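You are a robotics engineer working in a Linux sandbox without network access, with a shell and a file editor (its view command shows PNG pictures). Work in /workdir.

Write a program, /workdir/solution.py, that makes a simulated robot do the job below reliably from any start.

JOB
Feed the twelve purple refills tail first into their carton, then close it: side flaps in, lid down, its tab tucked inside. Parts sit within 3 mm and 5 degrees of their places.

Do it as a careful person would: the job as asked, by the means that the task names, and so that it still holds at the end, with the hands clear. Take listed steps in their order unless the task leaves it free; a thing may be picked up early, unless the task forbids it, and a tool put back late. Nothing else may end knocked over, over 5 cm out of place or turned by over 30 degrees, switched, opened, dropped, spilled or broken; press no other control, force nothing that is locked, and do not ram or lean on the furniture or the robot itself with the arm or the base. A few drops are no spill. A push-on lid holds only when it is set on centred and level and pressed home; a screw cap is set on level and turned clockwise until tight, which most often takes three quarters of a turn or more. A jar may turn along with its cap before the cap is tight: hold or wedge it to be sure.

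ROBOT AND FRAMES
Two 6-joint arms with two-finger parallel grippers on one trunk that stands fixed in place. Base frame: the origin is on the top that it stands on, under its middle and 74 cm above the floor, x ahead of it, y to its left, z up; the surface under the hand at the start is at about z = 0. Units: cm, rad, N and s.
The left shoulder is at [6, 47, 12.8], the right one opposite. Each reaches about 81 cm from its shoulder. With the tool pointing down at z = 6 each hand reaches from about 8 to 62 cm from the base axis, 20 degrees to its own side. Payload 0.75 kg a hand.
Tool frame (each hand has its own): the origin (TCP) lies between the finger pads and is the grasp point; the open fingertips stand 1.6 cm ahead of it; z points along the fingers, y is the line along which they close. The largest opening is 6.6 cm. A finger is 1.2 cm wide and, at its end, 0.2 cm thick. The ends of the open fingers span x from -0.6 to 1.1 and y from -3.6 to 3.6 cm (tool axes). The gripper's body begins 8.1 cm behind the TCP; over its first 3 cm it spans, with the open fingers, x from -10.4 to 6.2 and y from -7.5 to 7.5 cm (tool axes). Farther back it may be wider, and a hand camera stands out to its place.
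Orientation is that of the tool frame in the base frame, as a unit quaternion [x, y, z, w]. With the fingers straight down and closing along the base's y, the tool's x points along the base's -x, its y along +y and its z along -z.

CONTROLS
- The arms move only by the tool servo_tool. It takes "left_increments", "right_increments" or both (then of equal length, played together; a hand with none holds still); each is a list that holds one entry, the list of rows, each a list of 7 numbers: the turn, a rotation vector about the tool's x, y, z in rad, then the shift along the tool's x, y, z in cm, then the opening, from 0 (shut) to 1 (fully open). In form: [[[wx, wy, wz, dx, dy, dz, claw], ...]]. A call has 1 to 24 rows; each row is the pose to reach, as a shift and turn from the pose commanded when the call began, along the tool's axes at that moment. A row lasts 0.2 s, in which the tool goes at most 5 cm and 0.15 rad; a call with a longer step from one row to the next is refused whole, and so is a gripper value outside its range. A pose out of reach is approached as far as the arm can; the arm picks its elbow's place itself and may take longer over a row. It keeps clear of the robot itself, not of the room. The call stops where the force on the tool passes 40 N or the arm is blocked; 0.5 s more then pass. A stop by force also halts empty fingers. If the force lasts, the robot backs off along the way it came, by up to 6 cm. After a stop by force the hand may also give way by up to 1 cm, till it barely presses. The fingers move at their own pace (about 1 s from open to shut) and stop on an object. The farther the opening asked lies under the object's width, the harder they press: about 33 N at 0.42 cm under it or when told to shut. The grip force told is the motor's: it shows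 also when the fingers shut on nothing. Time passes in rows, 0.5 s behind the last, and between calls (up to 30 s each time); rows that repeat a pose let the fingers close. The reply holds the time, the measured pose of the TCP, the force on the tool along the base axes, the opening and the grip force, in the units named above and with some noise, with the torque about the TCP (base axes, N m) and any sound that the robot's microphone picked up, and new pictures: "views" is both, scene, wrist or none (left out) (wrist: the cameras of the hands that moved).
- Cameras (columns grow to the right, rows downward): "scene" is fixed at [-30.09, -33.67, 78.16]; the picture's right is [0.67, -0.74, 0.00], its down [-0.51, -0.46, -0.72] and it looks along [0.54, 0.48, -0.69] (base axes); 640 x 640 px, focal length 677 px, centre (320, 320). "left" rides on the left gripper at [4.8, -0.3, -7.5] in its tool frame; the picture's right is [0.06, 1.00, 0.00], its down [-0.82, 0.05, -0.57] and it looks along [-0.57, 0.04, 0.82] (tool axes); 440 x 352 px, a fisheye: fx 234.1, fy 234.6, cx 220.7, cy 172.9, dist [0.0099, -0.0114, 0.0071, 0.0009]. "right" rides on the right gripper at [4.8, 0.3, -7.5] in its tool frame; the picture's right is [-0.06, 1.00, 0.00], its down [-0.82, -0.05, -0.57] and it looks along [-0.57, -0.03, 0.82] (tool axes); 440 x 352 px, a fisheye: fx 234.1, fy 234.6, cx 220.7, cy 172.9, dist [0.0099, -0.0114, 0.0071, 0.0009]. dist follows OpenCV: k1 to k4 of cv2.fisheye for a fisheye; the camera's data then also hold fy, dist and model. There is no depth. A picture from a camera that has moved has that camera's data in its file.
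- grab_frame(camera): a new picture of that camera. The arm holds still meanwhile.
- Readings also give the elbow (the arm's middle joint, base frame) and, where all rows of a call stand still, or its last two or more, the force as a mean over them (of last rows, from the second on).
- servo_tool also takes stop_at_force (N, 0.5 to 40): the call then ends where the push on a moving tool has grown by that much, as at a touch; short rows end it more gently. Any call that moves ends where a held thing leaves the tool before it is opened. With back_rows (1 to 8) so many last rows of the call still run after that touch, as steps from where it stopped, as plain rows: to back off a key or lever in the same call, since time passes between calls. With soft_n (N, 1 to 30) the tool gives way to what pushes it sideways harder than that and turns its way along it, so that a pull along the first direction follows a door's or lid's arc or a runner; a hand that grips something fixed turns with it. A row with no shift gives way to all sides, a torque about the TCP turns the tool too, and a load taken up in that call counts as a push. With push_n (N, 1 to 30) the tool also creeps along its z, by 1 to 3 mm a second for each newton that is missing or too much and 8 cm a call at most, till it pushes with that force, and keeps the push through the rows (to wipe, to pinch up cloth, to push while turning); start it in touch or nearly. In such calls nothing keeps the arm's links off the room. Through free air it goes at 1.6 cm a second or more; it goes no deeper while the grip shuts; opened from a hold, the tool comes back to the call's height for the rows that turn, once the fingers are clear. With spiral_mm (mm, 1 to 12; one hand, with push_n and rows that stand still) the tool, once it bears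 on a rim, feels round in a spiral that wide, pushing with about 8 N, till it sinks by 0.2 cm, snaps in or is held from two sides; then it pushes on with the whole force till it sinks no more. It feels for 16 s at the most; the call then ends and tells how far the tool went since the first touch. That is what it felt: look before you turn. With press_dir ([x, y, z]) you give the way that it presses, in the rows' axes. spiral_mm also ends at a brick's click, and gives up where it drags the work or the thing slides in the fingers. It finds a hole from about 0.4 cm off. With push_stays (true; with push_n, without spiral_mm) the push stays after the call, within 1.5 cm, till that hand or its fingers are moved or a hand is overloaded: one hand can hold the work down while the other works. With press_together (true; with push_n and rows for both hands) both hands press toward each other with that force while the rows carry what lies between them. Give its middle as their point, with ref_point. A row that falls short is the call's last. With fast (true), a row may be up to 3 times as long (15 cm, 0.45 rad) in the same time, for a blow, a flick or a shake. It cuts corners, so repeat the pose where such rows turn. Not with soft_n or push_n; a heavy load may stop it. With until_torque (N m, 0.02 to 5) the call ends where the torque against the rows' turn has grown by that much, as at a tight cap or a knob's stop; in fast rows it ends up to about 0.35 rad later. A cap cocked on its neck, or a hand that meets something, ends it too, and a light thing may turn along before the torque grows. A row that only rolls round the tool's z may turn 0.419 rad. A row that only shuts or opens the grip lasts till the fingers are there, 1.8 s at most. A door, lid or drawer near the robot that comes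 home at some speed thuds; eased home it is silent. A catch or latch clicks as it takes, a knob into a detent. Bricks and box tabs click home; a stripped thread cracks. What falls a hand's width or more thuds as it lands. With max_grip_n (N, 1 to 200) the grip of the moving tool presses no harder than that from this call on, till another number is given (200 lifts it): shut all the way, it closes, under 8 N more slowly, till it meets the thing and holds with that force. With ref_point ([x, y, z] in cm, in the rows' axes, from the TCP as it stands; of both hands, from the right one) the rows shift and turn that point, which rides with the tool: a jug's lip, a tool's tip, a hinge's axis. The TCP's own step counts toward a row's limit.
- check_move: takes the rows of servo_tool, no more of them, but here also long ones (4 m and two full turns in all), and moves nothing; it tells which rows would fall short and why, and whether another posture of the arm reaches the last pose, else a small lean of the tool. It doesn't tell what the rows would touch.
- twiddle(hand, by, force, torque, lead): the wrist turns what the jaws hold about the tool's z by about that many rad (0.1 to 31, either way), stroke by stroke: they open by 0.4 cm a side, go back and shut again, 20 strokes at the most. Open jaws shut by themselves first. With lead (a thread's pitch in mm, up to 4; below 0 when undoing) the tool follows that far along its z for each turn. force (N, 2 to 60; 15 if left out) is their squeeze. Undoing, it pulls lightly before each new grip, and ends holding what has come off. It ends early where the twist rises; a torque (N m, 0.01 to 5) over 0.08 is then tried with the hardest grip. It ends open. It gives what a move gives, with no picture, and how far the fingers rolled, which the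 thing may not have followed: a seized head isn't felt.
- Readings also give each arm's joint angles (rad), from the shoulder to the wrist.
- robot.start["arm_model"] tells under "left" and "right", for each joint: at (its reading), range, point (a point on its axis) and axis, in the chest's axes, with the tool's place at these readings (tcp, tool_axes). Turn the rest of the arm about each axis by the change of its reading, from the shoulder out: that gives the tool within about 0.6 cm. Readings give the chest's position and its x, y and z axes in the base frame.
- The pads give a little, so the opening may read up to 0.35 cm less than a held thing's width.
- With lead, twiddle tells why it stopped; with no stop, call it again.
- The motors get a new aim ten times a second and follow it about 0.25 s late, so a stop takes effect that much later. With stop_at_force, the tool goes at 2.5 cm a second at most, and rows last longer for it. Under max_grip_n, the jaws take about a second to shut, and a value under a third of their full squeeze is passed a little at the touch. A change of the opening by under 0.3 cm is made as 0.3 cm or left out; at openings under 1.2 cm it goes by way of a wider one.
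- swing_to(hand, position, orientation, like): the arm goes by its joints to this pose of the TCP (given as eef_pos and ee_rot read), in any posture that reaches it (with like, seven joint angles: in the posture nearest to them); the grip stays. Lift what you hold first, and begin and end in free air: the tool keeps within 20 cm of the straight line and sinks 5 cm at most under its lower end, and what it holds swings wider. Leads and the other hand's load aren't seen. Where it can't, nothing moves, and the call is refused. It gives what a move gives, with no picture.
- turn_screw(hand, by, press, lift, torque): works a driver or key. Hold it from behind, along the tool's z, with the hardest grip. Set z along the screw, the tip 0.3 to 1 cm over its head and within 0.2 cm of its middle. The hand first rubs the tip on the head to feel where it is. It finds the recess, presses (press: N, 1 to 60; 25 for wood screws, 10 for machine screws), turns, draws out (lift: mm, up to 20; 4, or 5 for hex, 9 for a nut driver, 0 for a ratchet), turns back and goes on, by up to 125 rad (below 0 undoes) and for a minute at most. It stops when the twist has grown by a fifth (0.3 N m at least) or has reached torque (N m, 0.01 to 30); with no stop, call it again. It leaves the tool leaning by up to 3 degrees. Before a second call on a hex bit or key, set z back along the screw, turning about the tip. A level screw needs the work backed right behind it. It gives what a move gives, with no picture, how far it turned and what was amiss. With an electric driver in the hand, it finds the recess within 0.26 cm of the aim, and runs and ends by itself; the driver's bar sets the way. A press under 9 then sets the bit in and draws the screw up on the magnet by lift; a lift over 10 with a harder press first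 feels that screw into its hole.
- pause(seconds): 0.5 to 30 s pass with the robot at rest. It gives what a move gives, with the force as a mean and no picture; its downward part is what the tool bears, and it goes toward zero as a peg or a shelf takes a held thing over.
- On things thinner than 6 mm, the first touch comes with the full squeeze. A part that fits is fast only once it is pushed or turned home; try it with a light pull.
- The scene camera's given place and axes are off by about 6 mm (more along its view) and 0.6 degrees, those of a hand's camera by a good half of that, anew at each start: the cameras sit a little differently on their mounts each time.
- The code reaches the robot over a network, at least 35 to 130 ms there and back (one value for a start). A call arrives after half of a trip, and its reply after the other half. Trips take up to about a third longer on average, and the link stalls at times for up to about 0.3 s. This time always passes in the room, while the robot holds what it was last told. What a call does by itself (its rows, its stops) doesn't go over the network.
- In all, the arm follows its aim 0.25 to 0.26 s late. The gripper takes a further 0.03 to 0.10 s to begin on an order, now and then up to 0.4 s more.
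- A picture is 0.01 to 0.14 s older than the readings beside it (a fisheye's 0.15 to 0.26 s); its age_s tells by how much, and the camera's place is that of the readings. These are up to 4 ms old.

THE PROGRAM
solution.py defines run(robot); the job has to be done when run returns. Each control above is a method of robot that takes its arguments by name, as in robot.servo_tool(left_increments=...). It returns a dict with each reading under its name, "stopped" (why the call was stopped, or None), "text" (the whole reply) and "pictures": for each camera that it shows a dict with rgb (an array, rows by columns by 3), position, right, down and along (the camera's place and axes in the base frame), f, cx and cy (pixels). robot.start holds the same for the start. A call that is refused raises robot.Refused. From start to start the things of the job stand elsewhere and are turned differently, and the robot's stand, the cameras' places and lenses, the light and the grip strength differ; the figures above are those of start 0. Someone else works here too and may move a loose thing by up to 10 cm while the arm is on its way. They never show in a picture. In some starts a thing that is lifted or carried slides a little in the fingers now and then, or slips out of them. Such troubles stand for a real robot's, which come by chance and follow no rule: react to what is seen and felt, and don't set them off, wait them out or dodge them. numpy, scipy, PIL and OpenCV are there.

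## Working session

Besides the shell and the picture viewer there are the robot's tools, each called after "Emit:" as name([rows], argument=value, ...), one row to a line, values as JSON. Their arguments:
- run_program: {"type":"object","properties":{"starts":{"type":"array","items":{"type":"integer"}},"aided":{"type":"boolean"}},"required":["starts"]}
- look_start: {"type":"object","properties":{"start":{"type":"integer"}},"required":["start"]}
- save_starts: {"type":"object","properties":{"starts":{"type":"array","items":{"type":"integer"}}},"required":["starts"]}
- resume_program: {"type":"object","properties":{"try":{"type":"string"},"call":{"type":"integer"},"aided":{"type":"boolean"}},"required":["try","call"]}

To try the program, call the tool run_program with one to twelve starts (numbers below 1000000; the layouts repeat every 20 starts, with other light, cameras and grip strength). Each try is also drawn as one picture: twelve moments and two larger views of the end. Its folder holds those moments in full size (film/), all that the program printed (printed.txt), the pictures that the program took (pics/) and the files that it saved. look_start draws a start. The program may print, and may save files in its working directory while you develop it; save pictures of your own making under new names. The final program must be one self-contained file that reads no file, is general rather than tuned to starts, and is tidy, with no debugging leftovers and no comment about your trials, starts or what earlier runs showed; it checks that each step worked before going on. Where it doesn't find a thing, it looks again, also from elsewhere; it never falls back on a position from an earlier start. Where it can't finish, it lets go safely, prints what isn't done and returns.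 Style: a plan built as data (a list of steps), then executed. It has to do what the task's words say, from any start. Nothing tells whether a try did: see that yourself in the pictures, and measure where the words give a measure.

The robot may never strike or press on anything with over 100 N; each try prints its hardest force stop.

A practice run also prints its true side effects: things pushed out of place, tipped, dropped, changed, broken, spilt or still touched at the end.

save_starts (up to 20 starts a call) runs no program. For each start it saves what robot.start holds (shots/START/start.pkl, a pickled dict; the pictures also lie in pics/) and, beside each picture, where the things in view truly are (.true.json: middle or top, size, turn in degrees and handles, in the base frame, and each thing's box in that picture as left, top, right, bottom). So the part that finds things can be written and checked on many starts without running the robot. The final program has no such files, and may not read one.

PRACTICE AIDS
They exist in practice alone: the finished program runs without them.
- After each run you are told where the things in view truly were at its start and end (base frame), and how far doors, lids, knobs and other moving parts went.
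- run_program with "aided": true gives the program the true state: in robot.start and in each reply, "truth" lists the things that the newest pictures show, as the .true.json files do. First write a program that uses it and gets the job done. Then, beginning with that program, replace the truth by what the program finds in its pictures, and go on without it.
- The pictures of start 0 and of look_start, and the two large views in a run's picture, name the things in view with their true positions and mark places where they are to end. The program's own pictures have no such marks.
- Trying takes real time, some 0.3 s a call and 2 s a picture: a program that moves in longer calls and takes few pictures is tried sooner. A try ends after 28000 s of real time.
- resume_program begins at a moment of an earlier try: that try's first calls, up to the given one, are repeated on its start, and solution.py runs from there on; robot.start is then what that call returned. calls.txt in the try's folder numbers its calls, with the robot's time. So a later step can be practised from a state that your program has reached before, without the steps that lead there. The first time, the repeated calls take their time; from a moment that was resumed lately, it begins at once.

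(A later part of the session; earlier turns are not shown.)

```bash
cd /workdir; cat mk.sh; wc src/*; cat src/a_geo.py src/b_board.py
```

```text
#!/bin/sh
cd /workdir/src; cat "$@" > ../solution.py
   126    608   4686 src/a_geo.py
   193   1387   9749 src/b_board.py
   318   1837  15264 src/c_arm.py
    15     61   1028 src/closure_ok.txt
   420   2076  16265 src/d_job.py
    54    165   2690 src/e10.py
    17     49    939 src/e11.py
    42    143   2532 src/e12.py
    19     54    956 src/e13.py
    58    195   3143 src/e14.py
    59    198   3441 src/e15.py
     9     23    375 src/e16.py
    17     51    958 src/e17.py
    18     58    953 src/e18.py
    12     46    965 src/e19.py
    16     63   1138 src/e20.py
    15     61   1028 src/e21.py
    19     58   1019 src/e22.py
    58    213   3558 src/e23.py
    85    317   5781 src/e24.py
    23     73   1312 src/e25.py
    22     30   1616 src/e26.py
    13     17    756 src/e27.py
    79    255   5457 src/e28.py
    10     29    416 src/e29.py
     1      2     14 src/e30.py
     9     22    359 src/e31.py
    45    151   2479 src/e5.py
    29     87   1540 src/e7.py
    34    131   2234 src/e8.py
    19     62   1029 src/e9.py
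     1      1  34595 src/s_state.py
    34    203   2153 src/y_close.py
   114    428   6334 src/z_dbg.py
  2003   9154 136762 total
"""Feeds twelve refills into their carton and closes it.

All poses are given in the frame of the work board: its origin is on the table under the carton,
x points to the lid's hinge, y along the racks, z up. Lengths are in cm.
"""
import copy
from collections import namedtuple
from contextlib import suppress

import cv2
import numpy as np
from scipy.linalg import block_diag
from scipy.ndimage import map_coordinates
from scipy.spatial.distance import cdist
from scipy.spatial.transform import Rotation

# ---------------------------------------------------------------- geometry


def unit(v):
    return np.asarray(v, float) / np.linalg.norm(v)


def turn(rotvec):
    return cv2.Rodrigues(np.asarray(rotvec, float))[0]


def turn_of(R):
    return Rotation.from_matrix(R).as_rotvec()


def axes(z, x):
    z = unit(z)
    x = unit(np.asarray(x, float) - z * np.dot(x, z))
    return np.stack([x, np.cross(z, x), z], 1)


class Camera:
    """A pinhole or fisheye camera at position p with axes R (right, down, along)."""

    def __init__(self, picture):
        self.rgb = picture["rgb"]
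        self.p = np.array(picture["position"], float)
        self.R = axes(picture["along"], picture["right"])
        self.f = np.array([picture["f"], picture.get("fy", picture["f"])], float)
        self.c = np.array([picture["cx"], picture["cy"]], float)
        self.k = np.array(picture["dist"], float) if picture.get("model") == "fisheye" else None

    def at(self, p, R):
        other = copy.copy(self)
        other.p, other.R = p, R
        return other

    def nudged(self, step):
        return self.at(self.p + step[:3], turn(step[3:]) @ self.R)

    def _bulge(self, angle):
        return np.polyval([*self.k[::-1], 1], angle * angle)

    def project(self, points):
        q = (np.asarray(points, float) - self.p) @ self.R
        if self.k is None:
            return q[..., :2] / q[..., 2:] * self.f + self.c
        r = np.linalg.norm(q[..., :2], axis=-1, keepdims=True) + 1e-12
        angle = np.arctan2(r, q[..., 2:])
        return q[..., :2] / r * angle * self._bulge(angle) * self.f + self.c

    def rays(self, pixels):
        m = (np.asarray(pixels, float) - self.c) / self.f
        if self.k is None:
            d = np.concatenate([m, np.ones_like(m[..., :1])], -1)
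        else:
            r = np.linalg.norm(m, axis=-1, keepdims=True) + 1e-12
            angle = r
            for _ in range(5):
                angle = r / self._bulge(angle)
            d = np.concatenate([m / r * np.sin(angle), np.cos(angle)], -1)
        return d @ self.R.T / np.linalg.norm(d, axis=-1, keepdims=True)

    def normals(self, points, tangents):
        """Pixels of points on edges, the edges' normals there, and their pixels per cm."""
        uv = self.project(points)
        t = (self.project(points + 0.02 * tangents) - uv) / 0.02
        scale = np.linalg.norm(t, axis=1) + 1e-9
        return uv, np.stack([-t[:, 1], t[:, 0]], 1) / scale[:, None], scale

    def slopes(self, points, normals):
        """How far points move along their normals in the picture as the camera is nudged."""
        uv = self.project(points)
        return np.stack([((self.nudged(e * 1e-4).project(points) - uv) * normals).sum(1) / 1e-4
                         for e in np.eye(6)], 1)


def sample(image, uv):
    return map_coordinates(image, [uv[..., 1], uv[..., 0]], order=1, mode="nearest")


def blurred(image, sigma=0.7):
    return cv2.GaussianBlur(image.astype(np.float32), (0, 0), sigma)


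def warmth(rgb):
    """Red less blue: high on wood, low on the mat."""
    image = blurred(rgb)
    return image[..., 0] - image[..., 2]


def steepest_rise(image, uv, normals, reach):
    """Offset along each normal of the steepest rise of the image, and its height."""
    s = np.arange(-reach - 1, reach + 1.01, 0.5)
    profile = sample(image, uv[:, None] + s[None, :, None] * normals[:, None])
    rise, s = profile[:, 4:] - profile[:, :-4], s[2:-2]
    j = np.clip((rise * (1 - 0.3 * (s / reach) ** 2)).argmax(1), 1, len(s) - 2)
    a, b, c = (rise[np.arange(len(j)), j + i] for i in (-1, 0, 1))
    return s[j] + 0.5 * np.clip(0.5 * (a - c) / np.minimum(a - 2 * b + c, -1e-6), -1, 1), b


def robust_step(slopes, offsets, scale, stiffness, strain):
    """The step that explains the offsets, outliers aside, against a prior already off by strain."""
    step = np.zeros(slopes.shape[1])
    for _ in range(8):
        w = 1 / (1 + ((offsets - slopes @ step) / scale) ** 2)
        step = np.linalg.solve(slopes.T @ (slopes * w[:, None]) + stiffness,
                               slopes.T @ (w * offsets) - stiffness @ strain)
    return step, offsets - slopes @ step


# ---------------------------------------------------------------- the work board

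RIM, HALF_X, HALF_Y = 20.1, 2.27, 2.63     # the carton's mouth
FLOOR = 1.5                                # the carton's floor
FLAP, LID, TAB = 1.85, 4.1, 1.3            # lengths from the creases
LENGTH, WIDTH, SLOT_FOOT = 18.0, 2.7, 1.3  # a refill, and where its tail stands in a rack
SLOTS = [(x, side * y) for y in (22.5, 18.0, 13.5) for x in (-4.0, 4.0) for side in (1, -1)]

# The mat, the carton's holder and the four racks, as pairs of opposite corners.
BLOCKS = np.array([((-8.37, -26.86, 0.829), (8.37, 26.86, 0.83)),
                   ((-3.83, -4.22, 0.83), (3.83, 4.22, 6.97))]
                  + [((x - 1.62, y - 7.21, 0.83), (x + 1.62, y + 7.21, 6.02))
                     for x in (-4, 4) for y in (-18, 18)])
CARTON = [((-2.5, -2.85, 6), (2.5, 2.85, 20.2)), ((-2.1, -3.7, 20), (2.3, 3.7, 22)),
          ((2, -2.8, 20), (3.4, 2.8, 22.5)), ((3, -2.8, 21.5), (5.3, 2.8, 25))]
EDGE_NOISE = 1.5                           # px, allowing for errors that neighbours share
EDGE_BIAS = 0.48                           # px by which wood bleeds into the mat


def block_edges(step):
    """Points along all edges of the blocks, their directions and their blocks' numbers."""
    rows = []
    for i, (low, high) in enumerate(BLOCKS):
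        for a in range(3):
            u, v = (a + 1) % 3, (a + 2) % 3
            n = max(1, int((high[a] - low[a]) / step))
            for pu in (low[u], high[u]):
                for pv in (low[v], high[v]):
                    part = np.zeros((n, 7))
                    part[:, a] = low[a] + (high[a] - low[a]) * (np.arange(n) + 0.5) / n
                    part[:, u], part[:, v], part[:, 3 + a], part[:, 6] = pu, pv, 1, i
                    rows.append(part)
    rows = np.concatenate(rows)
    return rows[:, :3], rows[:, 3:6], rows[:, 6].astype(int)


EDGES = block_edges(0.6)


def first_hit(origin, rays, boxes):
    """The number of the box that each ray meets first (-1: none), and the distance."""
    d = np.where(abs(rays) < 1e-9, 1e-9, rays)[:, None, :]
    a, b = (boxes[None, :, 0] - origin) / d, (boxes[None, :, 1] - origin) / d
    near, far = np.minimum(a, b).max(-1), np.maximum(a, b).min(-1)
    t = np.where((near < far) & (near > 0), near, 1e3)
    return np.where(t.min(1) < 1e3, t.argmin(1), -1), t.min(1)


def solids(slots):
    """The blocks and all that stands on them and may hide them."""
    refills = [((x - 0.3, y - 1.45, 6), (x + 0.3, y + 1.45, 19.4)) for x, y in slots]
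    return np.concatenate([BLOCKS, np.array(CARTON + refills, float)])


def outline(camera, slots, free):
    """Edge points at which wood borders on the mat in this view, with normals toward the wood."""
    points, tangents, block = EDGES
    low, high = BLOCKS[block, 0], BLOCKS[block, 1]
    facing = ((points <= low + 1e-6) & (camera.p < low)) | ((points >= high - 1e-6) & (camera.p > high))
    uv, n, scale = camera.normals(points, tangents)
    keep = np.where(block == 0, points[:, 2] >= high[:, 2] - 1e-6, facing.sum(1) == 1)
    keep &= ((points - camera.p) @ camera.R[:, 2] > 1) & (scale > 0.6)
    keep &= ((uv > 4) & (uv < np.array(free.shape[::-1]) - 5)).all(1) & (sample(free, uv) > 0.5)
    points, uv, n, block, facing = points[keep], uv[keep], n[keep], block[keep], facing[keep]
    ahead, behind = (first_hit(camera.p, camera.rays(uv + s * n), solids(slots))[0] for s in (2.5, -2.5))
    keep = (ahead == 0) != (behind == 0)
    keep &= np.where(ahead == 0, behind, ahead) == np.where(block == 0, -1, block)
    n = n * np.where(ahead == 0, -1, 1)[:, None]
    inward = camera.rays(uv + 2 * n)
    beside = camera.p + inward * first_hit(camera.p, inward, BLOCKS)[1][:, None]
    keep &= (block == 0) | ((abs(beside - points) * facing).sum(1) < 0.01)
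    return points[keep], uv[keep], n[keep]


def contrast(image, free, uv, normals, gap):
    """Mean rise of the image across many candidate outlines at once."""
    def pick(source, q):
        return source[np.clip(q[..., 1] + 0.5, 0, source.shape[0] - 1).astype(int),
                      np.clip(q[..., 0] + 0.5, 0, source.shape[1] - 1).astype(int)]
    rise = pick(image, uv + gap * normals) - pick(image, uv - gap * normals)
    limit = 0.5 * np.ptp(np.percentile(image, [10, 90]))
    return (np.clip(rise, -limit, limit) * pick(free, uv)).mean(-1)


def aim(camera, slots, free, span):
    """Turns the camera, by up to span degrees about each axis, onto the board's outline."""
    points, uv, n = (a[::2] for a in outline(camera, slots, np.ones_like(free)))
    if len(points) < 20:
        return camera
    steps = np.radians(np.arange(-span, span + 0.01, 1.0))
    grid = np.array([(a, b, c) for a in steps for b in steps for c in steps[::2]])
    flow = np.stack([(camera.nudged(np.r_[0, 0, 0, camera.R @ e * 0.02]).project(points) - uv) / 0.02
                     for e in np.eye(3)], -1)
    score = contrast(blurred(warmth(camera.rgb), 1.5), free, uv + np.einsum("nij,gj->gni", flow, grid), n, 3)
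    return camera.nudged(np.r_[0, 0, 0, camera.R @ grid[score.argmax()]])


def fit_board(camera, slots, free, prior, stiffness):
    """The camera laid onto the outline, the share of it that matches, and how firmly it holds."""
    image = warmth(camera.rgb)
    for reach in (8, 5, 3, 2, 2, 2):
        points, uv, n = outline(camera, slots, free)
        if len(points) < 40:
            return camera, 0.0, None
        offset, rise = steepest_rise(image, uv, n, reach)
        good = rise > max(2.0, 0.25 * np.percentile(rise, 75))
        strain = np.r_[camera.p - prior.p, turn_of(camera.R @ prior.R.T)]
        slopes = camera.slopes(points[good], n[good])
        step, rest = robust_step(slopes, offset[good] - EDGE_BIAS, max(0.5, reach / 4), stiffness, strain)
        camera = camera.nudged(step)
    slopes = slopes[abs(rest) < 0.7]
    return camera, len(slopes) / len(points), slopes.T @ slopes


def find_board(camera, slots, known=None):
    """The scene camera placed in the board's frame, or None. Known is where it was placed last."""
    free = np.ones(camera.rgb.shape[:2], np.float32)
    image = blurred(warmth(camera.rgb), 2.5)
    middle = np.array([24.0, 0, 0])
    shifts = np.array([(x, y, 0) for x in np.arange(-16, 16.1) for y in np.arange(-20, 20.1)])
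    guesses = []
    for yaw in np.radians(np.arange(-30, 31, 3)):
        R = turn([0, 0, yaw])
        view = camera.at(R.T @ (camera.p - middle), R.T @ camera.R)
        points, _, n = (a[::2] for a in outline(view, slots, free))
        if len(points) > 20:
            score = contrast(image, free, view.project(points + (shifts @ R)[:, None]), n, 4)
            guesses.append((score.max(), view.at(view.p - shifts[score.argmax()] @ R, view.R)))
    views = [view for _, view in sorted(guesses, key=lambda guess: -guess[0])[:3]]
    if known is not None:
        views.append(camera.at(known.p, known.R))
    fits = [fit_board(view, slots, free, view, np.diag([0.1] * 3 + [30.0] * 3)) for view in views]
    view, match, _ = max(fits, key=lambda fit: fit[1], default=(None, 0, None))
    return view if match > 0.45 else None


def board_frame(camera, view):
    """The board's origin and axes in the base frame, from one camera placed in both frames."""
    R = camera.R @ view.R.T
    origin = camera.p - R @ view.p
    ray = unit(origin - camera.p)
    return origin - ray * origin[2] / ray[2], turn([0, 0, turn_of(R)[2]])


def colours(camera, points):
    """The picture's colours at a grid of points."""
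    uv = camera.project(points).astype(np.float32)
    return cv2.remap(blurred(camera.rgb, 0.6), uv[..., 0], uv[..., 1], cv2.INTER_LINEAR)


def swing_of(view, head, up):
    """The turn about x by which a refill hangs out of line, from its stripes; None where none shows."""
    angles = np.radians(np.arange(-15, 15.01, 0.25))
    down, across = np.meshgrid(np.arange(5, 17, 0.15), np.arange(-2.2, 2.21, 0.1), indexing="ij")
    stripes = []
    for angle in angles:
        u = turn([angle, 0, 0]) @ up
        face = np.log(colours(view, head - down[..., None] * u + across[..., None] * np.cross(u, [1, 0, 0])) + 8)
        stripes.append(abs(np.median(np.diff(face, axis=1), axis=0)).sum() / 3)
    return angles[np.argmax(stripes)] if max(stripes) > 1.4 else None


def at_rim(x, y):
    return np.stack(np.broadcast_arrays(x, y, RIM), -1)


def patch(camera, xs, ys):
    """The colour of a rectangle at the height of the rim, relative to that of the mat."""
    here, mat = (np.median(colours(camera, at_rim(np.linspace(*x, 8)[:, None], np.linspace(*y, 8))), axis=(0, 1))
                 for x, y in ((xs, ys), ((-0.5, 0.5), (4.8, 5.5))))
    return (here + 1) / (mat + 1)


def lid_angle(camera):
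    """How far the lid stands open, in degrees. Seen from above, a raised lid widens from its hinge."""
    if patch(camera, (-1, 1.5), (-2, 1)).mean() < 1.7:
        return 90.0
    x = np.arange(-1.5, 2.1, 0.06)
    start, slope = (a.reshape(-1, 1) for a in np.meshgrid(np.arange(1.3, 3.2, 0.02), np.arange(-0.1, 0.6, 0.005)))
    y = start + slope * (HALF_X - x)
    width = widening = 0
    for side in (1, -1):
        inner, outer = (np.sqrt(colours(camera, at_rim(x, side * (y + gap)))) for gap in (-0.06, 0.06))
        best = np.linalg.norm((outer - inner).mean(1), axis=-1).argmax()
        width, widening = width + start[best, 0], widening + slope[best, 0]
    return np.degrees(np.arctan2(widening * (camera.p[2] - RIM), width + widening * (HALF_X - camera.p[0])))


def flap_shows(camera, side):
    """Whether, seen from above, plain card lies beside the mouth where the bluish mat should show."""
    red, _, blue = patch(camera, (0.6, 1.4), (3.25 * side, 3.5 * side))
    return red > 1.14 * blue
```

```bash
cd /workdir; cat src/c_arm.py
```

```text
# ---------------------------------------------------------------- the arms

OPENING = 6.6
# A finger's outline as its hand's camera sees it, wide open, in the tool frame.
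FINGER = np.array([[1.852, 5.299, -3.171], [0.858, 3.332, 1.637], [-0.105, 3.286, 1.532], [-2.067, 3.772, -4.5]])
TIP = np.array([-0.1, 0, 1.55])            # the lowest corner of the shut fingers
POSTURE = [0.8, -0.4, 0, 2.0, 0.5, 0.9, 2.3]
DEAD_BAND = np.array([4, 8, 5.5, 3.5, 3.5, 3.5]) * 1e-3   # rad that a joint trails its aim by friction
SAG = 1.0                  # by which a hand hangs under its aim


class Trouble(Exception):
    """A step could not be done."""


class Dropped(Trouble):
    """The refill has left the fingers."""


def fit_fingers(given, brightness):
    """A hand camera laid onto the outline of its open fingers, and the share of the worse one that matches."""
    points, tangents = [], []
    for side in (1, -1):
        corners = FINGER * [1, side, 1]
        for i, (first, last, count) in enumerate([(0.05, 0.92, 14), (0.25, 0.75, 5), (0.04, 0.95, 24)]):
            edge = corners[i + 1] - corners[i]
            points += [corners[i] + t * edge for t in np.linspace(first, last, count)]
            tangents += [side * unit(edge)] * count
    points, tangents = np.array(points), np.array(tangents)
    stiffness = np.diag(1 / np.array([0.9, 0.9, 1.2, 0.0105, 0.0105, 0.0105]) ** 2)
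    strain = np.zeros(6)
    for reach in (20, 12, 6, 3, 2):
        camera = given.nudged(strain)
        uv, n, _ = camera.normals(points, tangents)
        offset, rise = steepest_rise(np.sqrt(brightness), uv, n, reach)
        good = rise > 0.3 * np.median(rise)
        step, rest = robust_step(camera.slopes(points[good], n[good]), offset[good],
                                 max(0.5, reach / 5), stiffness, strain)
        strain = strain + step
    good[good] = abs(rest) < 0.7
    return given.nudged(strain), good.reshape(2, -1).mean(1).min()


def past_fingers(mount, width):
    """1 where a hand's camera sees past its own fingers, else 0."""
    height, breadth = mount.rgb.shape[:2]
    free = np.ones((height, breadth), np.uint8)
    for side, far in ((1, breadth + 50), (-1, -50)):
        a, b, c, d = (FINGER - [0, (OPENING - width) / 2, 0]) * [1, side, 1]
        uv = mount.project([a, (a + b) / 2, b, c, d, d + 0.45 * (d - c)])
        corners = np.vstack([[far, uv[0, 1] - 12], uv[0] - [0, 10], uv[1:],
                             [uv[-1, 0], height + 50], [far, height + 50]])
        cv2.fillPoly(free, [np.round(corners).astype(np.int32)], 0)
    return cv2.erode(free, np.ones((9, 9), np.uint8)).astype(np.float32)


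class Offsets:
    """How far a hand truly is from its readings (a shift and a turn, base frame).

    This is a smooth function of the hand's pose, learnt from all its pictures as a Gaussian
    process. The board may drift meanwhile; its age counts how far it may have done so.
    """

    SPREAD = np.diag(np.array([1.2, 1.2, 1.2, 0.05, 0.05, 0.05]) ** 2)
    DRIFT = np.diag(np.array([0.01, 0.01, 0, 0, 0, 0.0002]) ** 2)

    def __init__(self):
        self.seen, self.firmness, self.pull = np.zeros((0, 13)), [], []
        self.weights, self.gain = np.zeros(0), np.zeros((0, 0))

    @staticmethod
    def key(p, R, age):
        return np.r_[p / 40, R.ravel() / 1.8, age][None]

    def kernel(self, a, b):
        d = cdist(a[:, :12], b[:, :12])
        smooth = 1 + np.exp(-d * d / 2) + 0.003 * np.exp(-3 * d)
        return np.kron(smooth, self.SPREAD) + np.kron(np.minimum.outer(a[:, 12], b[:, 12]), self.DRIFT)

    def mean(self, key):
        return self.kernel(key, self.seen) @ self.weights

    def doubt(self, key):
        k = self.kernel(key, self.seen)
        return self.kernel(key, key) - k @ self.gain @ k.T

    def learn(self, key, offset, firmness):
        """Takes in the offset that a picture gave when weighed against what was known."""
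        self.pull.append(firmness @ offset + np.linalg.solve(self.doubt(key), offset - self.mean(key)))
        self.firmness.append(firmness)
        self.seen = np.vstack([self.seen, key])
        firm = block_diag(*self.firmness)
        inverse = np.linalg.inv(np.eye(len(firm)) + firm @ self.kernel(self.seen, self.seen))
        self.weights, self.gain = inverse @ np.concatenate(self.pull), inverse @ firm


class Arm:
    """One arm, steered in the board's frame. Its camera tells how far the readings are off."""

    def __init__(self, cell, name):
        self.cell, self.name = cell, name
        self.side = 1 if name == "left" else -1
        start = cell.robot.start
        self.model = {key: np.array(value) for key, value in start["arm_model"][name].items()}
        camera, (p, R) = Camera(start["pictures"][name]), self.reading()
        self.given = self.mount = camera.at(R.T @ (camera.p - p), R.T @ camera.R)
        self.brightest = blurred(camera.rgb).mean(2)
        self.offsets = Offsets()
        self.aim, self.slack, self.opening = self.reading(), np.zeros(6), OPENING
        self.meant = None          # where the last move led, had nothing held the tool back
        self.load = None

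    def reading(self):
        state = self.cell.state
        return (np.array(state[self.name + "_eef_pos"], float),
                Rotation.from_quat(state[self.name + "_ee_rot"]).as_matrix())

    def width(self):
        return self.cell.state[self.name + "_grip_width"]

    def joints(self):
        return np.array(self.cell.state[self.name + "_joint angles"], float)

    def pose(self):
        """Where the tool truly is on the board."""
        p, R = self.reading()
        offset = self.offsets.mean(Offsets.key(p, R, self.cell.age))
        return self.cell.axes.T @ (p + offset[:3] - self.cell.origin), self.cell.axes.T @ turn(offset[3:]) @ R

    def as_read(self, p, R):
        """What the readings are where the tool truly is at this pose on the board."""
        true = read = self.cell.origin + self.cell.axes @ p, self.cell.axes @ R
        for _ in range(3):
            offset = self.offsets.mean(Offsets.key(*read, self.cell.age))
            read = true[0] - offset[:3], turn(-offset[3:]) @ true[1]
        return read

    def tilted(self, tilt, roll=0.0):
        """Fingers closing along x, leaning by tilt toward this arm, their ends swung to +x by roll."""
        s, c = np.sin(np.radians(tilt)), np.cos(np.radians(tilt))
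        return turn([0, -np.radians(roll), 0]) @ axes([0, -self.side * s, -c], [0, -self.side * c, s])

    def jacobian(self, joints):
        model, R, t, lines = self.model, np.eye(3), np.zeros(3), []
        for axis, point, angle in zip(model["axis"], model["point"], joints - model["at"]):
            lines.append((R @ axis, R @ point + t))
            step = turn(axis * angle)
            t, R = t + R @ (point - step @ point), R @ step
        tcp = R @ model["tcp"] + t
        return np.array([np.r_[np.cross(a, tcp - o), a] for a, o in lines if a.any()]).T

    def aims(self, start, way, speed, least=1):
        """Aims that lead the tool from start (as read) along the way, each joint's friction allowed for."""
        joints = self.joints()
        driven = self.model["axis"].any(1)
        p, R = start
        lead, lead_turn, slack = self.aim[0] - p, self.aim[1] @ R.T, self.slack
        for goal, goal_R in (self.as_read(*pose) for pose in way):
            step = np.r_[goal - p, turn_of(goal_R @ R.T)]
            count = max(least, int(max(np.linalg.norm(step[:3]) / speed, np.linalg.norm(step[3:]) / 0.1)) + 1)
            for _ in range(count):
                p, R = p + step[:3] / count, turn(step[3:] / count) @ R
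                J = self.jacobian(joints)
                change = np.linalg.lstsq(J, step / count, rcond=1e-4)[0]
                joints[driven] += change
                slack = np.where(abs(change) * count > 0.001, DEAD_BAND * np.sign(change), slack)
                extra = J @ (slack - self.slack)
                yield p + lead + extra[:3], turn(extra[3:]) @ lead_turn @ R, slack

    def play(self, aims, openings=None, **options):
        """Sends the aims, with an opening in cm for each; False where card sliding off a finger cut that short."""
        steps = list(zip(aims, openings or [self.opening] * len(aims)))
        for i in range(0, len(steps), 24):
            p0, R0 = self.aim
            part = steps[i:i + 24]
            rows = [np.r_[turn_of(R0.T @ R), R0.T @ (p - p0), opening / OPENING].tolist() for (p, R, _), opening in part]
            stopped = self.cell.call("servo_tool", **{self.name + "_increments": [rows]}, **options)["stopped"]
            (p, R, self.slack), self.opening = part[-1]
            self.aim = self.reading() if stopped else (p, R)
            if stopped:
                self.meant = self.pose()
                if "held thing" not in stopped:
                    raise Trouble(stopped)
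                if self.load is not None:
                    raise Dropped("the refill has slipped out")
                arm = self.cell.arms["left" if "left hand" in stopped else "right"]
                arm.aim = p, R = arm.reading()
                arm.play([(p + [0, 0, SAG], R, arm.slack)] * 2)
                return False
        return True

    def move(self, *way, speed=2.5, opening=None, **options):
        """Goes through the poses (position, axes) at speed cm a row."""
        if opening is not None:
            self.opening = opening
        aims = list(self.aims(self.reading(), way, speed))
        self.meant = way[-1]
        if not self.play(aims + aims[-1:], **options):
            self.move(way[-1], speed=speed)

    def glide(self, pose, opening=0.0, pressing=False, **options):
        """Goes slowly to the pose, the opening in step. A pressing tool does not make up for its lag."""
        aims = list(self.aims(self.as_read(*self.meant) if pressing else self.reading(), [pose], 1.0, 6))
        openings = np.linspace(self.opening, opening, len(aims) + 1)[1:].tolist()
        self.meant = pose
        if not self.play(aims + aims[-1:], openings + [opening], **options):
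            self.move(pose, speed=0.5)

    def miss(self, pose):
        """How far the tool is from the pose, in cm, a turn counted at 15 cm from it."""
        p, R = self.pose()
        return max(np.linalg.norm(p - pose[0]), 15 * np.linalg.norm(turn_of(pose[1] @ R.T)))

    def settle(self, pose, within=0.12, tries=3):
        for _ in range(tries):
            if self.miss(pose) < within:
                break
            self.move(pose, speed=1.5)
        self.meant = pose

    def creep(self, point, goal):
        """Edges a point of the tool frame to an x and y by shoulder and elbow, which slip least."""
        for _ in range(16):
            p, R = self.pose()
            gap = goal - (p + R @ point)[:2]
            if abs(gap).max() < 0.07:
                break
            J = self.jacobian(self.joints())[:, [0, 2]]
            motion = self.cell.axes.T @ (J[:3] + np.cross(J[3:].T, self.reading()[1] @ point).T)
            change = np.linalg.solve(motion[:2], gap)
            change = np.where(abs(change) > 0.001, np.clip(change, -0.003, 0.003), 0)
            slack = self.slack.copy()
            slack[[0, 2]] = np.where(change, DEAD_BAND[[0, 2]] * np.sign(change), slack[[0, 2]])
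            step = J @ (change + 0.3 * (slack - self.slack)[[0, 2]])
            self.play([(self.aim[0] + step[:3], turn(step[3:]) @ self.aim[1], slack)] * 2)

    def grip(self, opening, rows=4, **options):
        self.opening = opening
        self.play([(*self.aim, self.slack)] * rows, **options)

    def swing(self, pose):
        p, R = self.as_read(*pose)
        self.cell.call("swing_to", hand=self.name, position=p.tolist(), like=POSTURE,
                       orientation=Rotation.from_matrix(R).as_quat().tolist())
        self.cell.call("pause", seconds=1)
        self.aim, self.slack = (p, R), np.zeros(6)

    def calibrate(self):
        """Finds how the camera sits on the hand. Only the fingers stay dark in all pictures."""
        self.brightest = np.maximum(self.brightest, blurred(self.camera().rgb).mean(2))
        self.mount, match = fit_fingers(self.given, self.brightest)
        if match < 0.7:
            raise Trouble(f"the {self.name} hand's camera does not make out its fingers")

    def camera(self):
        """A new picture, placed on the board by the readings."""
        p, R = self.pose()
        return Camera(self.cell.picture(self.name)).at(p + R @ self.mount.p, R @ self.mount.R)

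    def locate(self):
        """Corrects the readings by a picture of the board; returns the camera, or None."""
        cell, guess = self.cell, self.camera()
        p, R = self.reading()
        key, free = Offsets.key(p, R, cell.age), past_fingers(self.mount, self.width())
        to_nudge = np.kron(np.eye(2), cell.axes.T)
        to_nudge[:3, 3:] = cell.axes.T @ np.cross(np.eye(3), R @ self.mount.p).T
        doubt = to_nudge @ self.offsets.doubt(key) @ to_nudge.T
        span = min(9, int(np.degrees(3 * np.sqrt(doubt.diagonal()[3:].max()))))
        start = aim(guess, cell.slots, free, span) if span > 1 else guess
        camera, match, firmness = fit_board(start, cell.slots, free, guess, EDGE_NOISE ** 2 * np.linalg.inv(doubt))
        if match < 0.6:
            return None
        true_R = cell.axes @ camera.R @ self.mount.R.T
        offset = np.r_[cell.origin + cell.axes @ camera.p - true_R @ self.mount.p - p, turn_of(true_R @ R.T)]
        self.offsets.learn(key, offset, to_nudge.T @ firmness @ to_nudge / EDGE_NOISE ** 2)
        cell.age += 1
        return camera

    def look(self):
        """Like locate, for places where the hand must not go on unless it has seen the board."""
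        camera = self.locate() or self.locate()
        if camera is None:
            raise Trouble(f"the {self.name} hand's camera does not find the board")
        return camera


class Cell:
    """The robot, its newest readings and what is known of the board."""

    def __init__(self, robot):
        self.robot, self.state = robot, dict(robot.start)
        self.origin, self.axes, self.view = np.zeros(3), np.eye(3), None
        self.slots, self.age = list(SLOTS), 0
        self.arms = {name: Arm(self, name) for name in ("left", "right")}

    def call(self, control, **arguments):
        reply = getattr(self.robot, control)(**arguments)
        self.state.update(reply)
        return reply

    def picture(self, camera):
        return self.call("grab_frame", camera=camera)["pictures"][camera]

    def survey(self):
        """A new scene picture placed in the board's frame, which follows the board where that has moved."""
        camera, known = Camera(self.picture("scene")), self.view
        view = find_board(camera, self.slots, known)
        if view is None:
            return known and camera.at(known.p, known.R)
        ends = np.array([[0, 22, 6], [0, -22, 6]])
        moved = known is not None and abs(view.project(ends) - known.project(ends)).max() > 2.5
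        if known is None or moved:
            self.view, (self.origin, self.axes) = view, board_frame(camera, view)
        if moved:
            self.age += 2500
            raise Trouble("the board has moved")
        return view
```

```bash
cd /workdir; cat src/d_job.py
```

```text
# ---------------------------------------------------------------- getting ready

STEEP, FLAT = 40, 68       # degrees by which the fingers lean from straight down


def steep(arm, x, y, z):
    """A pose with y counted toward the arm's own side."""
    return np.array([x, y * arm.side, z], float), arm.tilted(STEEP)


def park(arm):
    arm.move(steep(arm, 0, 25, 29), opening=OPENING)


def find_work(cell, attempt):
    if cell.survey() is None:
        for arm in cell.arms.values():
            arm.move((np.array([30 - 6 * attempt, arm.side * (26 + 6 * attempt), 36]), arm.pose()[1]))
        raise Trouble("the board is not in view")


def take_posture(cell, attempt):
    """Brings each hand over its own racks, in the posture in which it works."""
    for arm in cell.arms.values():
        p, R = arm.pose()
        arm.move((np.array([8, arm.side * max(22, abs(p[1])), 33]), R))
    for arm in cell.arms.values():
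        view = steep(arm, 0, 20 - 3 * attempt, 30 + attempt)
        arm.swing(view)
        arm.calibrate()
        arm.locate()
        arm.settle(view, 0.3)
        arm.look()
    for arm in cell.arms.values():
        park(arm)


def learn_offsets(cell, attempt, hand):
    """Looks at the board from where the hand will let a refill go, and from where it will hold one up."""
    arm = cell.arms[hand]
    arm.move(steep(arm, 0, 10, 29), steep(arm, -1, -1, 27))
    arm.look()
    arm.move(steep(arm, -1, -1, 38.5))
    arm.look()
    park(arm)


# ---------------------------------------------------------------- the refills

GRASP = 18.0               # the height at which a refill is taken from its rack
CARRY = 22.8               # the height at which a refill's tail travels
LEAN = 2.1                 # degrees by which a refill is set down leaning toward the hinge


class Load:
    """A refill that hangs by its head in an arm's fingers: its tail and its axis in the tool frame."""

    def __init__(self, arm, slot):
        self.arm, self.slot = arm, slot
        p, R = arm.pose()
        self.tail = R.T @ (np.array([*slot, SLOT_FOOT]) - p) * [1, 0, 1]
        self.up = unit(R[2] * [1, 0, 1])

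    def where(self):
        p, R = self.arm.pose()
        return p + R @ self.tail, R @ self.up

    def pose(self, tail, lean=0.0):
        R = turn([0, np.radians(lean), 0]) @ axes([0, 0, 1], [0, 1, 0]) @ axes(self.up, self.arm.tilted(STEEP)[1]).T
        return np.asarray(tail, float) - R @ self.tail, R

    def bring(self, goal, within, tries, speed, lean=0.0):
        for _ in range(tries):
            tail, up = self.where()
            if (abs(tail - goal) < within).all() and abs(up[:2] - [np.radians(lean), 0]).max() < 0.011:
                break
            self.arm.move(self.pose(goal, lean), speed=speed)

    def inspect(self, view):
        """Checks in a scene picture that the refill is there and hangs as it was taken."""
        tail, up = self.where()
        angle = swing_of(view, tail + LENGTH * up, up)
        if angle is None and self.arm.width() < 0.08:
            raise Dropped("the fingers hold no refill")
        if angle is not None and abs(angle) > np.radians(3.5):
            swung = turn(self.arm.pose()[1][0] * [0, angle, 0])
            self.tail, self.up = swung @ self.tail, swung @ self.up
            raise Trouble("the refill has swung in the fingers")


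def pick(arm):
    """Draws the outermost refill on the arm's side out of its rack."""
    slot = next((slot for slot in arm.cell.slots if slot[1] * arm.side > 0), None)
    if slot is None:
        raise Trouble("no refill is left in the racks on this side")
    x, y = slot[0], abs(slot[1])
    over, head = steep(arm, x, y + 0.6, 22.3), steep(arm, x, y + 0.6, GRASP)
    arm.move(steep(arm, x, y, 26), over, opening=2.6)
    arm.cell.survey()
    arm.look()
    arm.settle(over, 0.3, 1)
    arm.move(head, speed=1.2)
    arm.settle(head, 0.15, 2)
    arm.look()
    arm.grip(0, 5)
    arm.load = Load(arm, slot)
    arm.cell.slots.remove(slot)
    p, R = arm.pose()
    arm.move((p + [0, 0, 6], R), speed=1.2)


def enter(load, x, y):
    """Carries the refill over the flap, and dips its tail into the mouth at x and y."""
    arm = load.arm
    here = load.where()[0]
    arm.move(load.pose([*here[:2], CARRY]))
    arm.move(load.pose([x, np.clip(here[1], -7, 7), CARRY]), load.pose([x, y, CARRY]))
    arm.move(load.pose([x, y, RIM + 1.4]), speed=1)
    view = arm.cell.survey()
    arm.look()
    load.inspect(view)
    load.bring([x, y, RIM + 0.8], [0.15, 0.2, 0.6], 6, 1)
    arm.move(load.pose([x, y, RIM - 1.8]), speed=0.5)
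    if load.where()[0][2] > RIM - 1.1:
        arm.move(load.pose(load.where()[0] - [0, 0, 0.8]), speed=0.5)
    if load.where()[0][2] > RIM - 1.0:
        raise Trouble("the refill's tail has caught at the mouth")


def lower(load, x, y, height):
    """Slides the refill down in front of the others, and sets its tail over x and y."""
    arm = load.arm
    mouth, low, out = load.where()[0][0], max(x - 0.4, -2.1), np.sign(y)
    middle = mouth + (low - mouth) * (0.5 if low < mouth else 0.3)
    arm.move(load.pose([mouth, 0.9 * out, 17]), load.pose([middle, 1.05 * out, 14], 0.5),
             load.pose([low, 1.1 * out, 8], 1.3), load.pose([low, 1.1 * out, height + 0.9], LEAN), speed=0.8)
    arm.locate()
    load.bring([max(x - 0.25, -2.1), 1.1 * out, height], [0.25, 0.2, 0.3], 3, 0.4, LEAN)
    if load.where()[0][2] > height + 1:
        raise Trouble("the refill does not slide down")
    arm.creep(load.tail, [x, y])


def let_go(arm, tight):
    """Opens a little and draws off. A refill that a tight place holds up is taken again and pushed down."""
    arm.load = None
    arm.grip(0.8)
    p, R = arm.pose()
    if tight:
        arm.grip(0)
        arm.move((p - [0, 0, 0.9], R), speed=0.5)
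        arm.grip(0.8)
    arm.move((p + [0, 0, 2.5], R), speed=1)
    arm.move(steep(arm, 0.3, 0, 26), opening=5.3)
    arm.locate()
    arm.move(steep(arm, 0, 12, 27))


def feed(cell, attempt, hand, mouth, place, height):
    """One refill from its rack to its place, which is in the row across from the hand."""
    arm = cell.arms[hand]
    for other in cell.arms.values():
        if other is not arm and abs(other.pose()[0][1]) < 22:
            park(other)
    try:
        if arm.load is None:
            pick(arm)
        enter(arm.load, max(mouth - 0.3 * attempt, -1.8), -0.6 * arm.side)
    except Dropped:
        cell.slots.insert(0, arm.load.slot)
        arm.load = None
        raise
    with suppress(Dropped):        # from here on, it can only fall into the carton
        lower(arm.load, place, -1.22 * arm.side, height)
    let_go(arm, tight=place < -1.9)


# ---------------------------------------------------------------- the closure

PINCH = 4.45               # the opening that stands the tab upright under the lid


def fingertip(arm, R, x, y, height, opening):
    """The pose that has the front finger's lowest corner at x and y, and that high over the rim."""
    across = R[:, 1] * np.sign(R[0, 1])
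    return np.array([x, y * arm.side, RIM + height]) + across * opening / 2 - R @ TIP, R


def flat(arm, x, y, height, opening=0.0, twist=10):
    """Fingers that come from the side, twisted so that the back one is the higher."""
    return fingertip(arm, arm.tilted(FLAT) @ turn([0, 0, np.radians(twist) * arm.side]), x, y, height, opening)


def astride(arm, x, height, opening, roll):
    """Fingers astride the lid, rolled so that the back one reaches down to the carton's wall."""
    return fingertip(arm, arm.tilted(STEEP, -roll), x, 0, height, opening)


def stand_by(arm):
    arm.move((np.array([0, 14 * arm.side, 27]), arm.tilted(FLAT)), opening=OPENING)


def view_from_above(arm):
    arm.move(steep(arm, 0, -1, 27), opening=OPENING)
    return arm.look()


def fold_flap(cell, attempt, hand, x, opening, twist):
    """Sweeps the flap on the hand's side inward with the front finger, which stays on it."""
    arm = cell.arms[hand]
    stand_by(arm)
    cell.survey()
    arm.look()
    arm.move(flat(arm, -3, 6, 2, OPENING, twist))
    arm.locate()
    outside, bent, down = (flat(arm, x, y, height, opening, twist) for y, height in ((5, 1.3), (2.3, 1.3), (1.4, 0.55)))
    arm.move(outside, opening=opening)
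    arm.locate()
    arm.settle(outside)
    arm.move(bent, speed=0.5)
    arm.move(down, speed=0.5)
    arm.locate()
    arm.settle(down)
    if np.linalg.norm(arm.pose()[0] - down[0]) > 0.7:
        raise Trouble("the finger has not got onto the flap")


def meet_lid(arm):
    """Comes from behind the half-shut lid and leans on it."""
    arm.move(flat(arm, 1.9, 4, 3.4), opening=0)
    arm.move(flat(arm, 1.7, 1.2, 3.3))
    arm.settle(flat(arm, 1.7, 1.2, 3.3))
    arm.glide(flat(arm, 0.1, 1.2, 2.3), pressing=True)


def lid_under(arm):
    """The angle, in degrees, of a lid that leans against the arm's fingertips."""
    p, R = arm.pose()
    x, _, z = p + R @ TIP
    return np.degrees(np.arctan2(z - RIM - 0.33, 2.65 - x))


def press_lid(arm, depth):
    """Presses until the lid lies flat, and takes the hand away."""
    for extra in (0, 0.5, 1):
        arm.glide(flat(arm, -1.2, 1.2, depth - extra), pressing=True)
        if lid_under(arm) < 1.8:
            break
    arm.glide(flat(arm, -1.2, 1.2, 3), pressing=True)
    stand_by(arm)


def lower_lid(cell, attempt):
    """The left hand's back finger draws the lid over the flaps; the right hand then presses it flat."""
    left, right = cell.arms.values()
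    for x, opening, twist in ((-0.6, 4.0, 20), (-0.7, 3.0, 24), (-0.9, 2.1, 24)):
        left.glide(flat(left, x, 1.4, 0.55, opening, twist), opening)
    right.move(flat(right, -0.9, 2.8, 0.9), speed=0.5)
    right.move(flat(right, -0.9, 5, 1.5), speed=1)
    meet_lid(right)
    left.move(flat(left, -0.9, 3, 0.8, 2.8, 24), opening=2.8, speed=0.5)
    left.move(flat(left, -1.2, 5.5, 1.2, 2.8, 24), speed=1)
    right.glide(flat(right, -0.7, 1.2, 1.4), pressing=True)
    press_lid(right, 0.1)
    left.move(steep(left, 0, 7, 27))
    camera = view_from_above(left)
    if lid_angle(camera) > 62 or flap_shows(camera, 1) or flap_shows(camera, -1):
        raise Trouble("the lid does not lie over both flaps")


def hold_lid(arm, height):
    """Holds the lid ajar under the fingertips."""
    arm.move(flat(arm, -3, 6, 3.4, OPENING), opening=OPENING)
    arm.locate()
    meet_lid(arm)
    arm.glide(flat(arm, -0.8, 1.2, height), pressing=True)
    arm.locate()
    arm.settle(flat(arm, -0.8, 1.2, height))


def pinch_tab(arm, holder, overlap):
    """Squeezes gently from the tab's edge to the back wall, while the holder lets the crease rise.

    The front finger reaches down past a straight tab's edge by overlap, so that its pad takes it.
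    """
    above = astride(arm, -3.65, 3.8, OPENING, 15)
    arm.move((above[0] + [0, 4 * arm.side, 0.6], above[1]))
    arm.locate()
    arm.move(above)
    arm.locate()
    arm.settle(above)
    lid = np.radians(lid_under(holder))
    height = np.clip(LID * np.sin(lid) + TAB * np.sin(lid - 0.21) - overlap, 0.5, 1.3)
    beside = astride(arm, -3.55, height, OPENING, 15)
    arm.move(beside, speed=0.8)
    arm.locate()
    arm.settle(beside)
    arm.glide(astride(arm, -2.85, height - 0.15, 5.4, 15), 5.4, pressing=True, max_grip_n=5)
    arm.glide(astride(arm, -2.3, 0.6, PINCH, 13), PINCH, pressing=True)
    for _ in range(4):
        if arm.width() > PINCH + 0.3 and lid_under(holder) < 28:
            p, R = holder.pose()
            holder.move((p + [0, 0, 0.3], R), speed=0.3)
            arm.grip(PINCH, 6)
    if arm.width() > PINCH + 0.3:
        raise Trouble("the tab does not fold")
    arm.glide(astride(arm, -2.1, 0.35, PINCH, 11), PINCH, max_grip_n=1.5)


def sink_tab(arm, pincher):
    """Lowers the lid until the pinched tab has entered behind the front wall; the pinch then lets go."""
    if lid_under(arm) > 31:
        raise Trouble("the lid stands too high to be pressed")
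    arm.glide(flat(arm, -1.0, 1.2, 0.3))
    if lid_under(arm) > 14:
        pincher.grip(PINCH + 0.32)
        arm.glide(flat(arm, -1.0, 1.2, 0), pressing=True)
    if lid_under(arm) > 16:
        raise Trouble("the lid does not go down")
    pincher.glide(astride(pincher, -2.5, 1.5, 5.4, 12), 5.4, pressing=True)
    pincher.move(steep(pincher, 0, 4, 26), opening=OPENING, max_grip_n=200)


def tuck_tab(cell, attempt):
    """The right hand holds the lid ajar, the left pinches the tab under, and the right presses both home."""
    left, right = cell.arms.values()
    height, overlap = (1.4, 0.5) if attempt % 4 == 0 else (1.5, 0.9)     # a tab that was bent before hangs lower
    tucked = attempt > 0 and lid_angle(view_from_above(left)) < 8
    left.move(steep(left, 0, 12, 28), opening=OPENING)
    cell.survey()
    hold_lid(right, height)
    if not tucked:
        pinch_tab(left, right, overlap)
        sink_tab(right, left)
    press_lid(right, -0.3)
    cell.call("pause", seconds=2)
    if lid_angle(view_from_above(left)) > 8:
        raise Trouble("the lid springs open, so its tab is not inside")


def clear_hands(cell, attempt):
    for arm in cell.arms.values():
        park(arm)


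# ---------------------------------------------------------------- the plan

Step = namedtuple("Step", "words action arguments tries")

# The carton fills from the hinge forward, the two rows taking turns to go first.
# Each refill: the hand, the x at which it enters, the x of its tail, and the height it is let go at.
REFILLS = [(("left", "right", "right", "left")[n % 4], min(-0.2, 0.22 - 0.17 * n),
            min(1.0, 1.15 - 0.59 * (n // 2) - 0.2 * (n % 2)), 5.6 if n < 4 else 5.1) for n in range(12)]

PLAN = [
    Step("find the board", find_work, (), 4),
    Step("bring the hands over the racks", take_posture, (), 3),
    Step("sight the carton with the left hand", learn_offsets, ("left",), 3),
    Step("sight the carton with the right hand", learn_offsets, ("right",), 3),
    *(Step(f"feed refill {n + 1}", feed, refill, 5) for n, refill in enumerate(REFILLS)),
    Step("fold in the right flap", fold_flap, ("right", -0.9, 0.0, 10), 3),
    Step("fold in the left flap", fold_flap, ("left", -0.6, OPENING, 16), 3),
    Step("bring the lid down", lower_lid, (), 1),
    Step("tuck in the tab", tuck_tab, (), 8),
    Step("clear the hands", clear_hands, (), 2),
]


def withdraw(arm):
    """Lifts the hand straight up, clear of the work; an empty hand first loosens its fingers."""
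    p, R = arm.pose()
    if arm.load is None:
        arm.grip(min(OPENING, arm.width() + 1), max_grip_n=200)
        lifted = p + [0, 0, max(0.0, 27 - p[2])]
        arm.move((lifted, R), (lifted + [0, 5 * arm.side * (abs(p[1]) < 10), 0], R), speed=1)
    else:
        arm.move((p + [0, 0, max(0.0, CARRY - arm.load.where()[0][2])], R), speed=1)


def put_back(arm):
    """Stands the refill in hand in its rack again."""
    load = arm.load
    here, (x, y) = load.where()[0], load.slot
    arm.move(*(load.pose([*spot, CARRY]) for spot in ((-1, here[1]), (-1, 7 * arm.side), (x, y))))
    arm.move(load.pose([x, y, 7]), speed=1.2)
    arm.creep(load.tail, [x, y])
    arm.move(load.pose([x, y, SLOT_FOOT + 0.5]), speed=0.5)
    arm.load = None
    withdraw(arm)


def carry_out(cell, step):
    """Tries a step until it has worked; False where it never does."""
    for attempt in range(step.tries):
        try:
            step.action(cell, attempt, *step.arguments)
            return True
        except (Trouble, cell.robot.Refused) as trouble:
            print(f"{step.words}: {trouble}")
        for arm in reversed(cell.arms.values()):
            if arm.name in step.arguments or not step.arguments:
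                with suppress(Trouble, cell.robot.Refused):
                    withdraw(arm)
    return False


def run(robot):
    cell = Cell(robot)
    for number, step in enumerate(PLAN):
        if not carry_out(cell, step):
            for arm in cell.arms.values():
                with suppress(Trouble, robot.Refused):
                    withdraw(arm)
                    if arm.load is not None:
                        put_back(arm)
            print("Not done:", "; ".join(left.words for left in PLAN[number:]))
            return
    print("Done: twelve refills are in the carton, and it is closed.")
```

```bash
cd /workdir; cat hs.py; ls runs/048_start3136 | head -50; ls start0 start0/pics; cat start0/pics/*true* 2>/dev/null | head -c 6000
```

```text
import sys,re,numpy as np
for d in sys.argv[1:]:
    R={'l':[],'r':[]}
    for l in open(d+'/held.txt'):
        m=re.search(r' ([lr]) mouth \[(.*?)\] (\d+) w ([\d.]+) (\d+)N',l)
        if m: R[m[1]].append([*map(float,m[2].split()),float(m[3]),float(m[4]),float(m[5])])
    o=d[-9:]
    for h in 'lr':
        a=np.array(R[h]); o+=' | %s x%+.2f(%.2f) y%+.2f(%.2f) z%+.2f(%.2f) w%.2f-%.2f %d-%dN'%(h,*[v for i in range(3) for v in (np.median(a[:,i]),np.ptp(a[:,i]))],a[:,4].min(),a[:,4].max(),a[:,5].min(),a[:,5].max())
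    print(o)
    L=[l for l in open(d+'/log.txt') if 'feed refill' in l]
    print('     ',L[-1].split(' ',4)[-1].strip(), 'HIGH@'+','.join(l.split()[3] for l in L if 'HIGH' in l))
0465_l_top.pkl
0518_l_top.pkl
0524_l_top.pkl
0575_l_top.pkl
calls.txt
carry.txt
close.txt
extra.txt
film
film.png
held.txt
locate.txt
log.txt
pics
printed.txt
solution.py
state_16_412.txt
state_19_465.txt
state_4_29.txt
start0:
pics

start0/pics:
000_left.json
000_left.png
000_right.json
000_right.png
000_scene.json
000_scene.png
```

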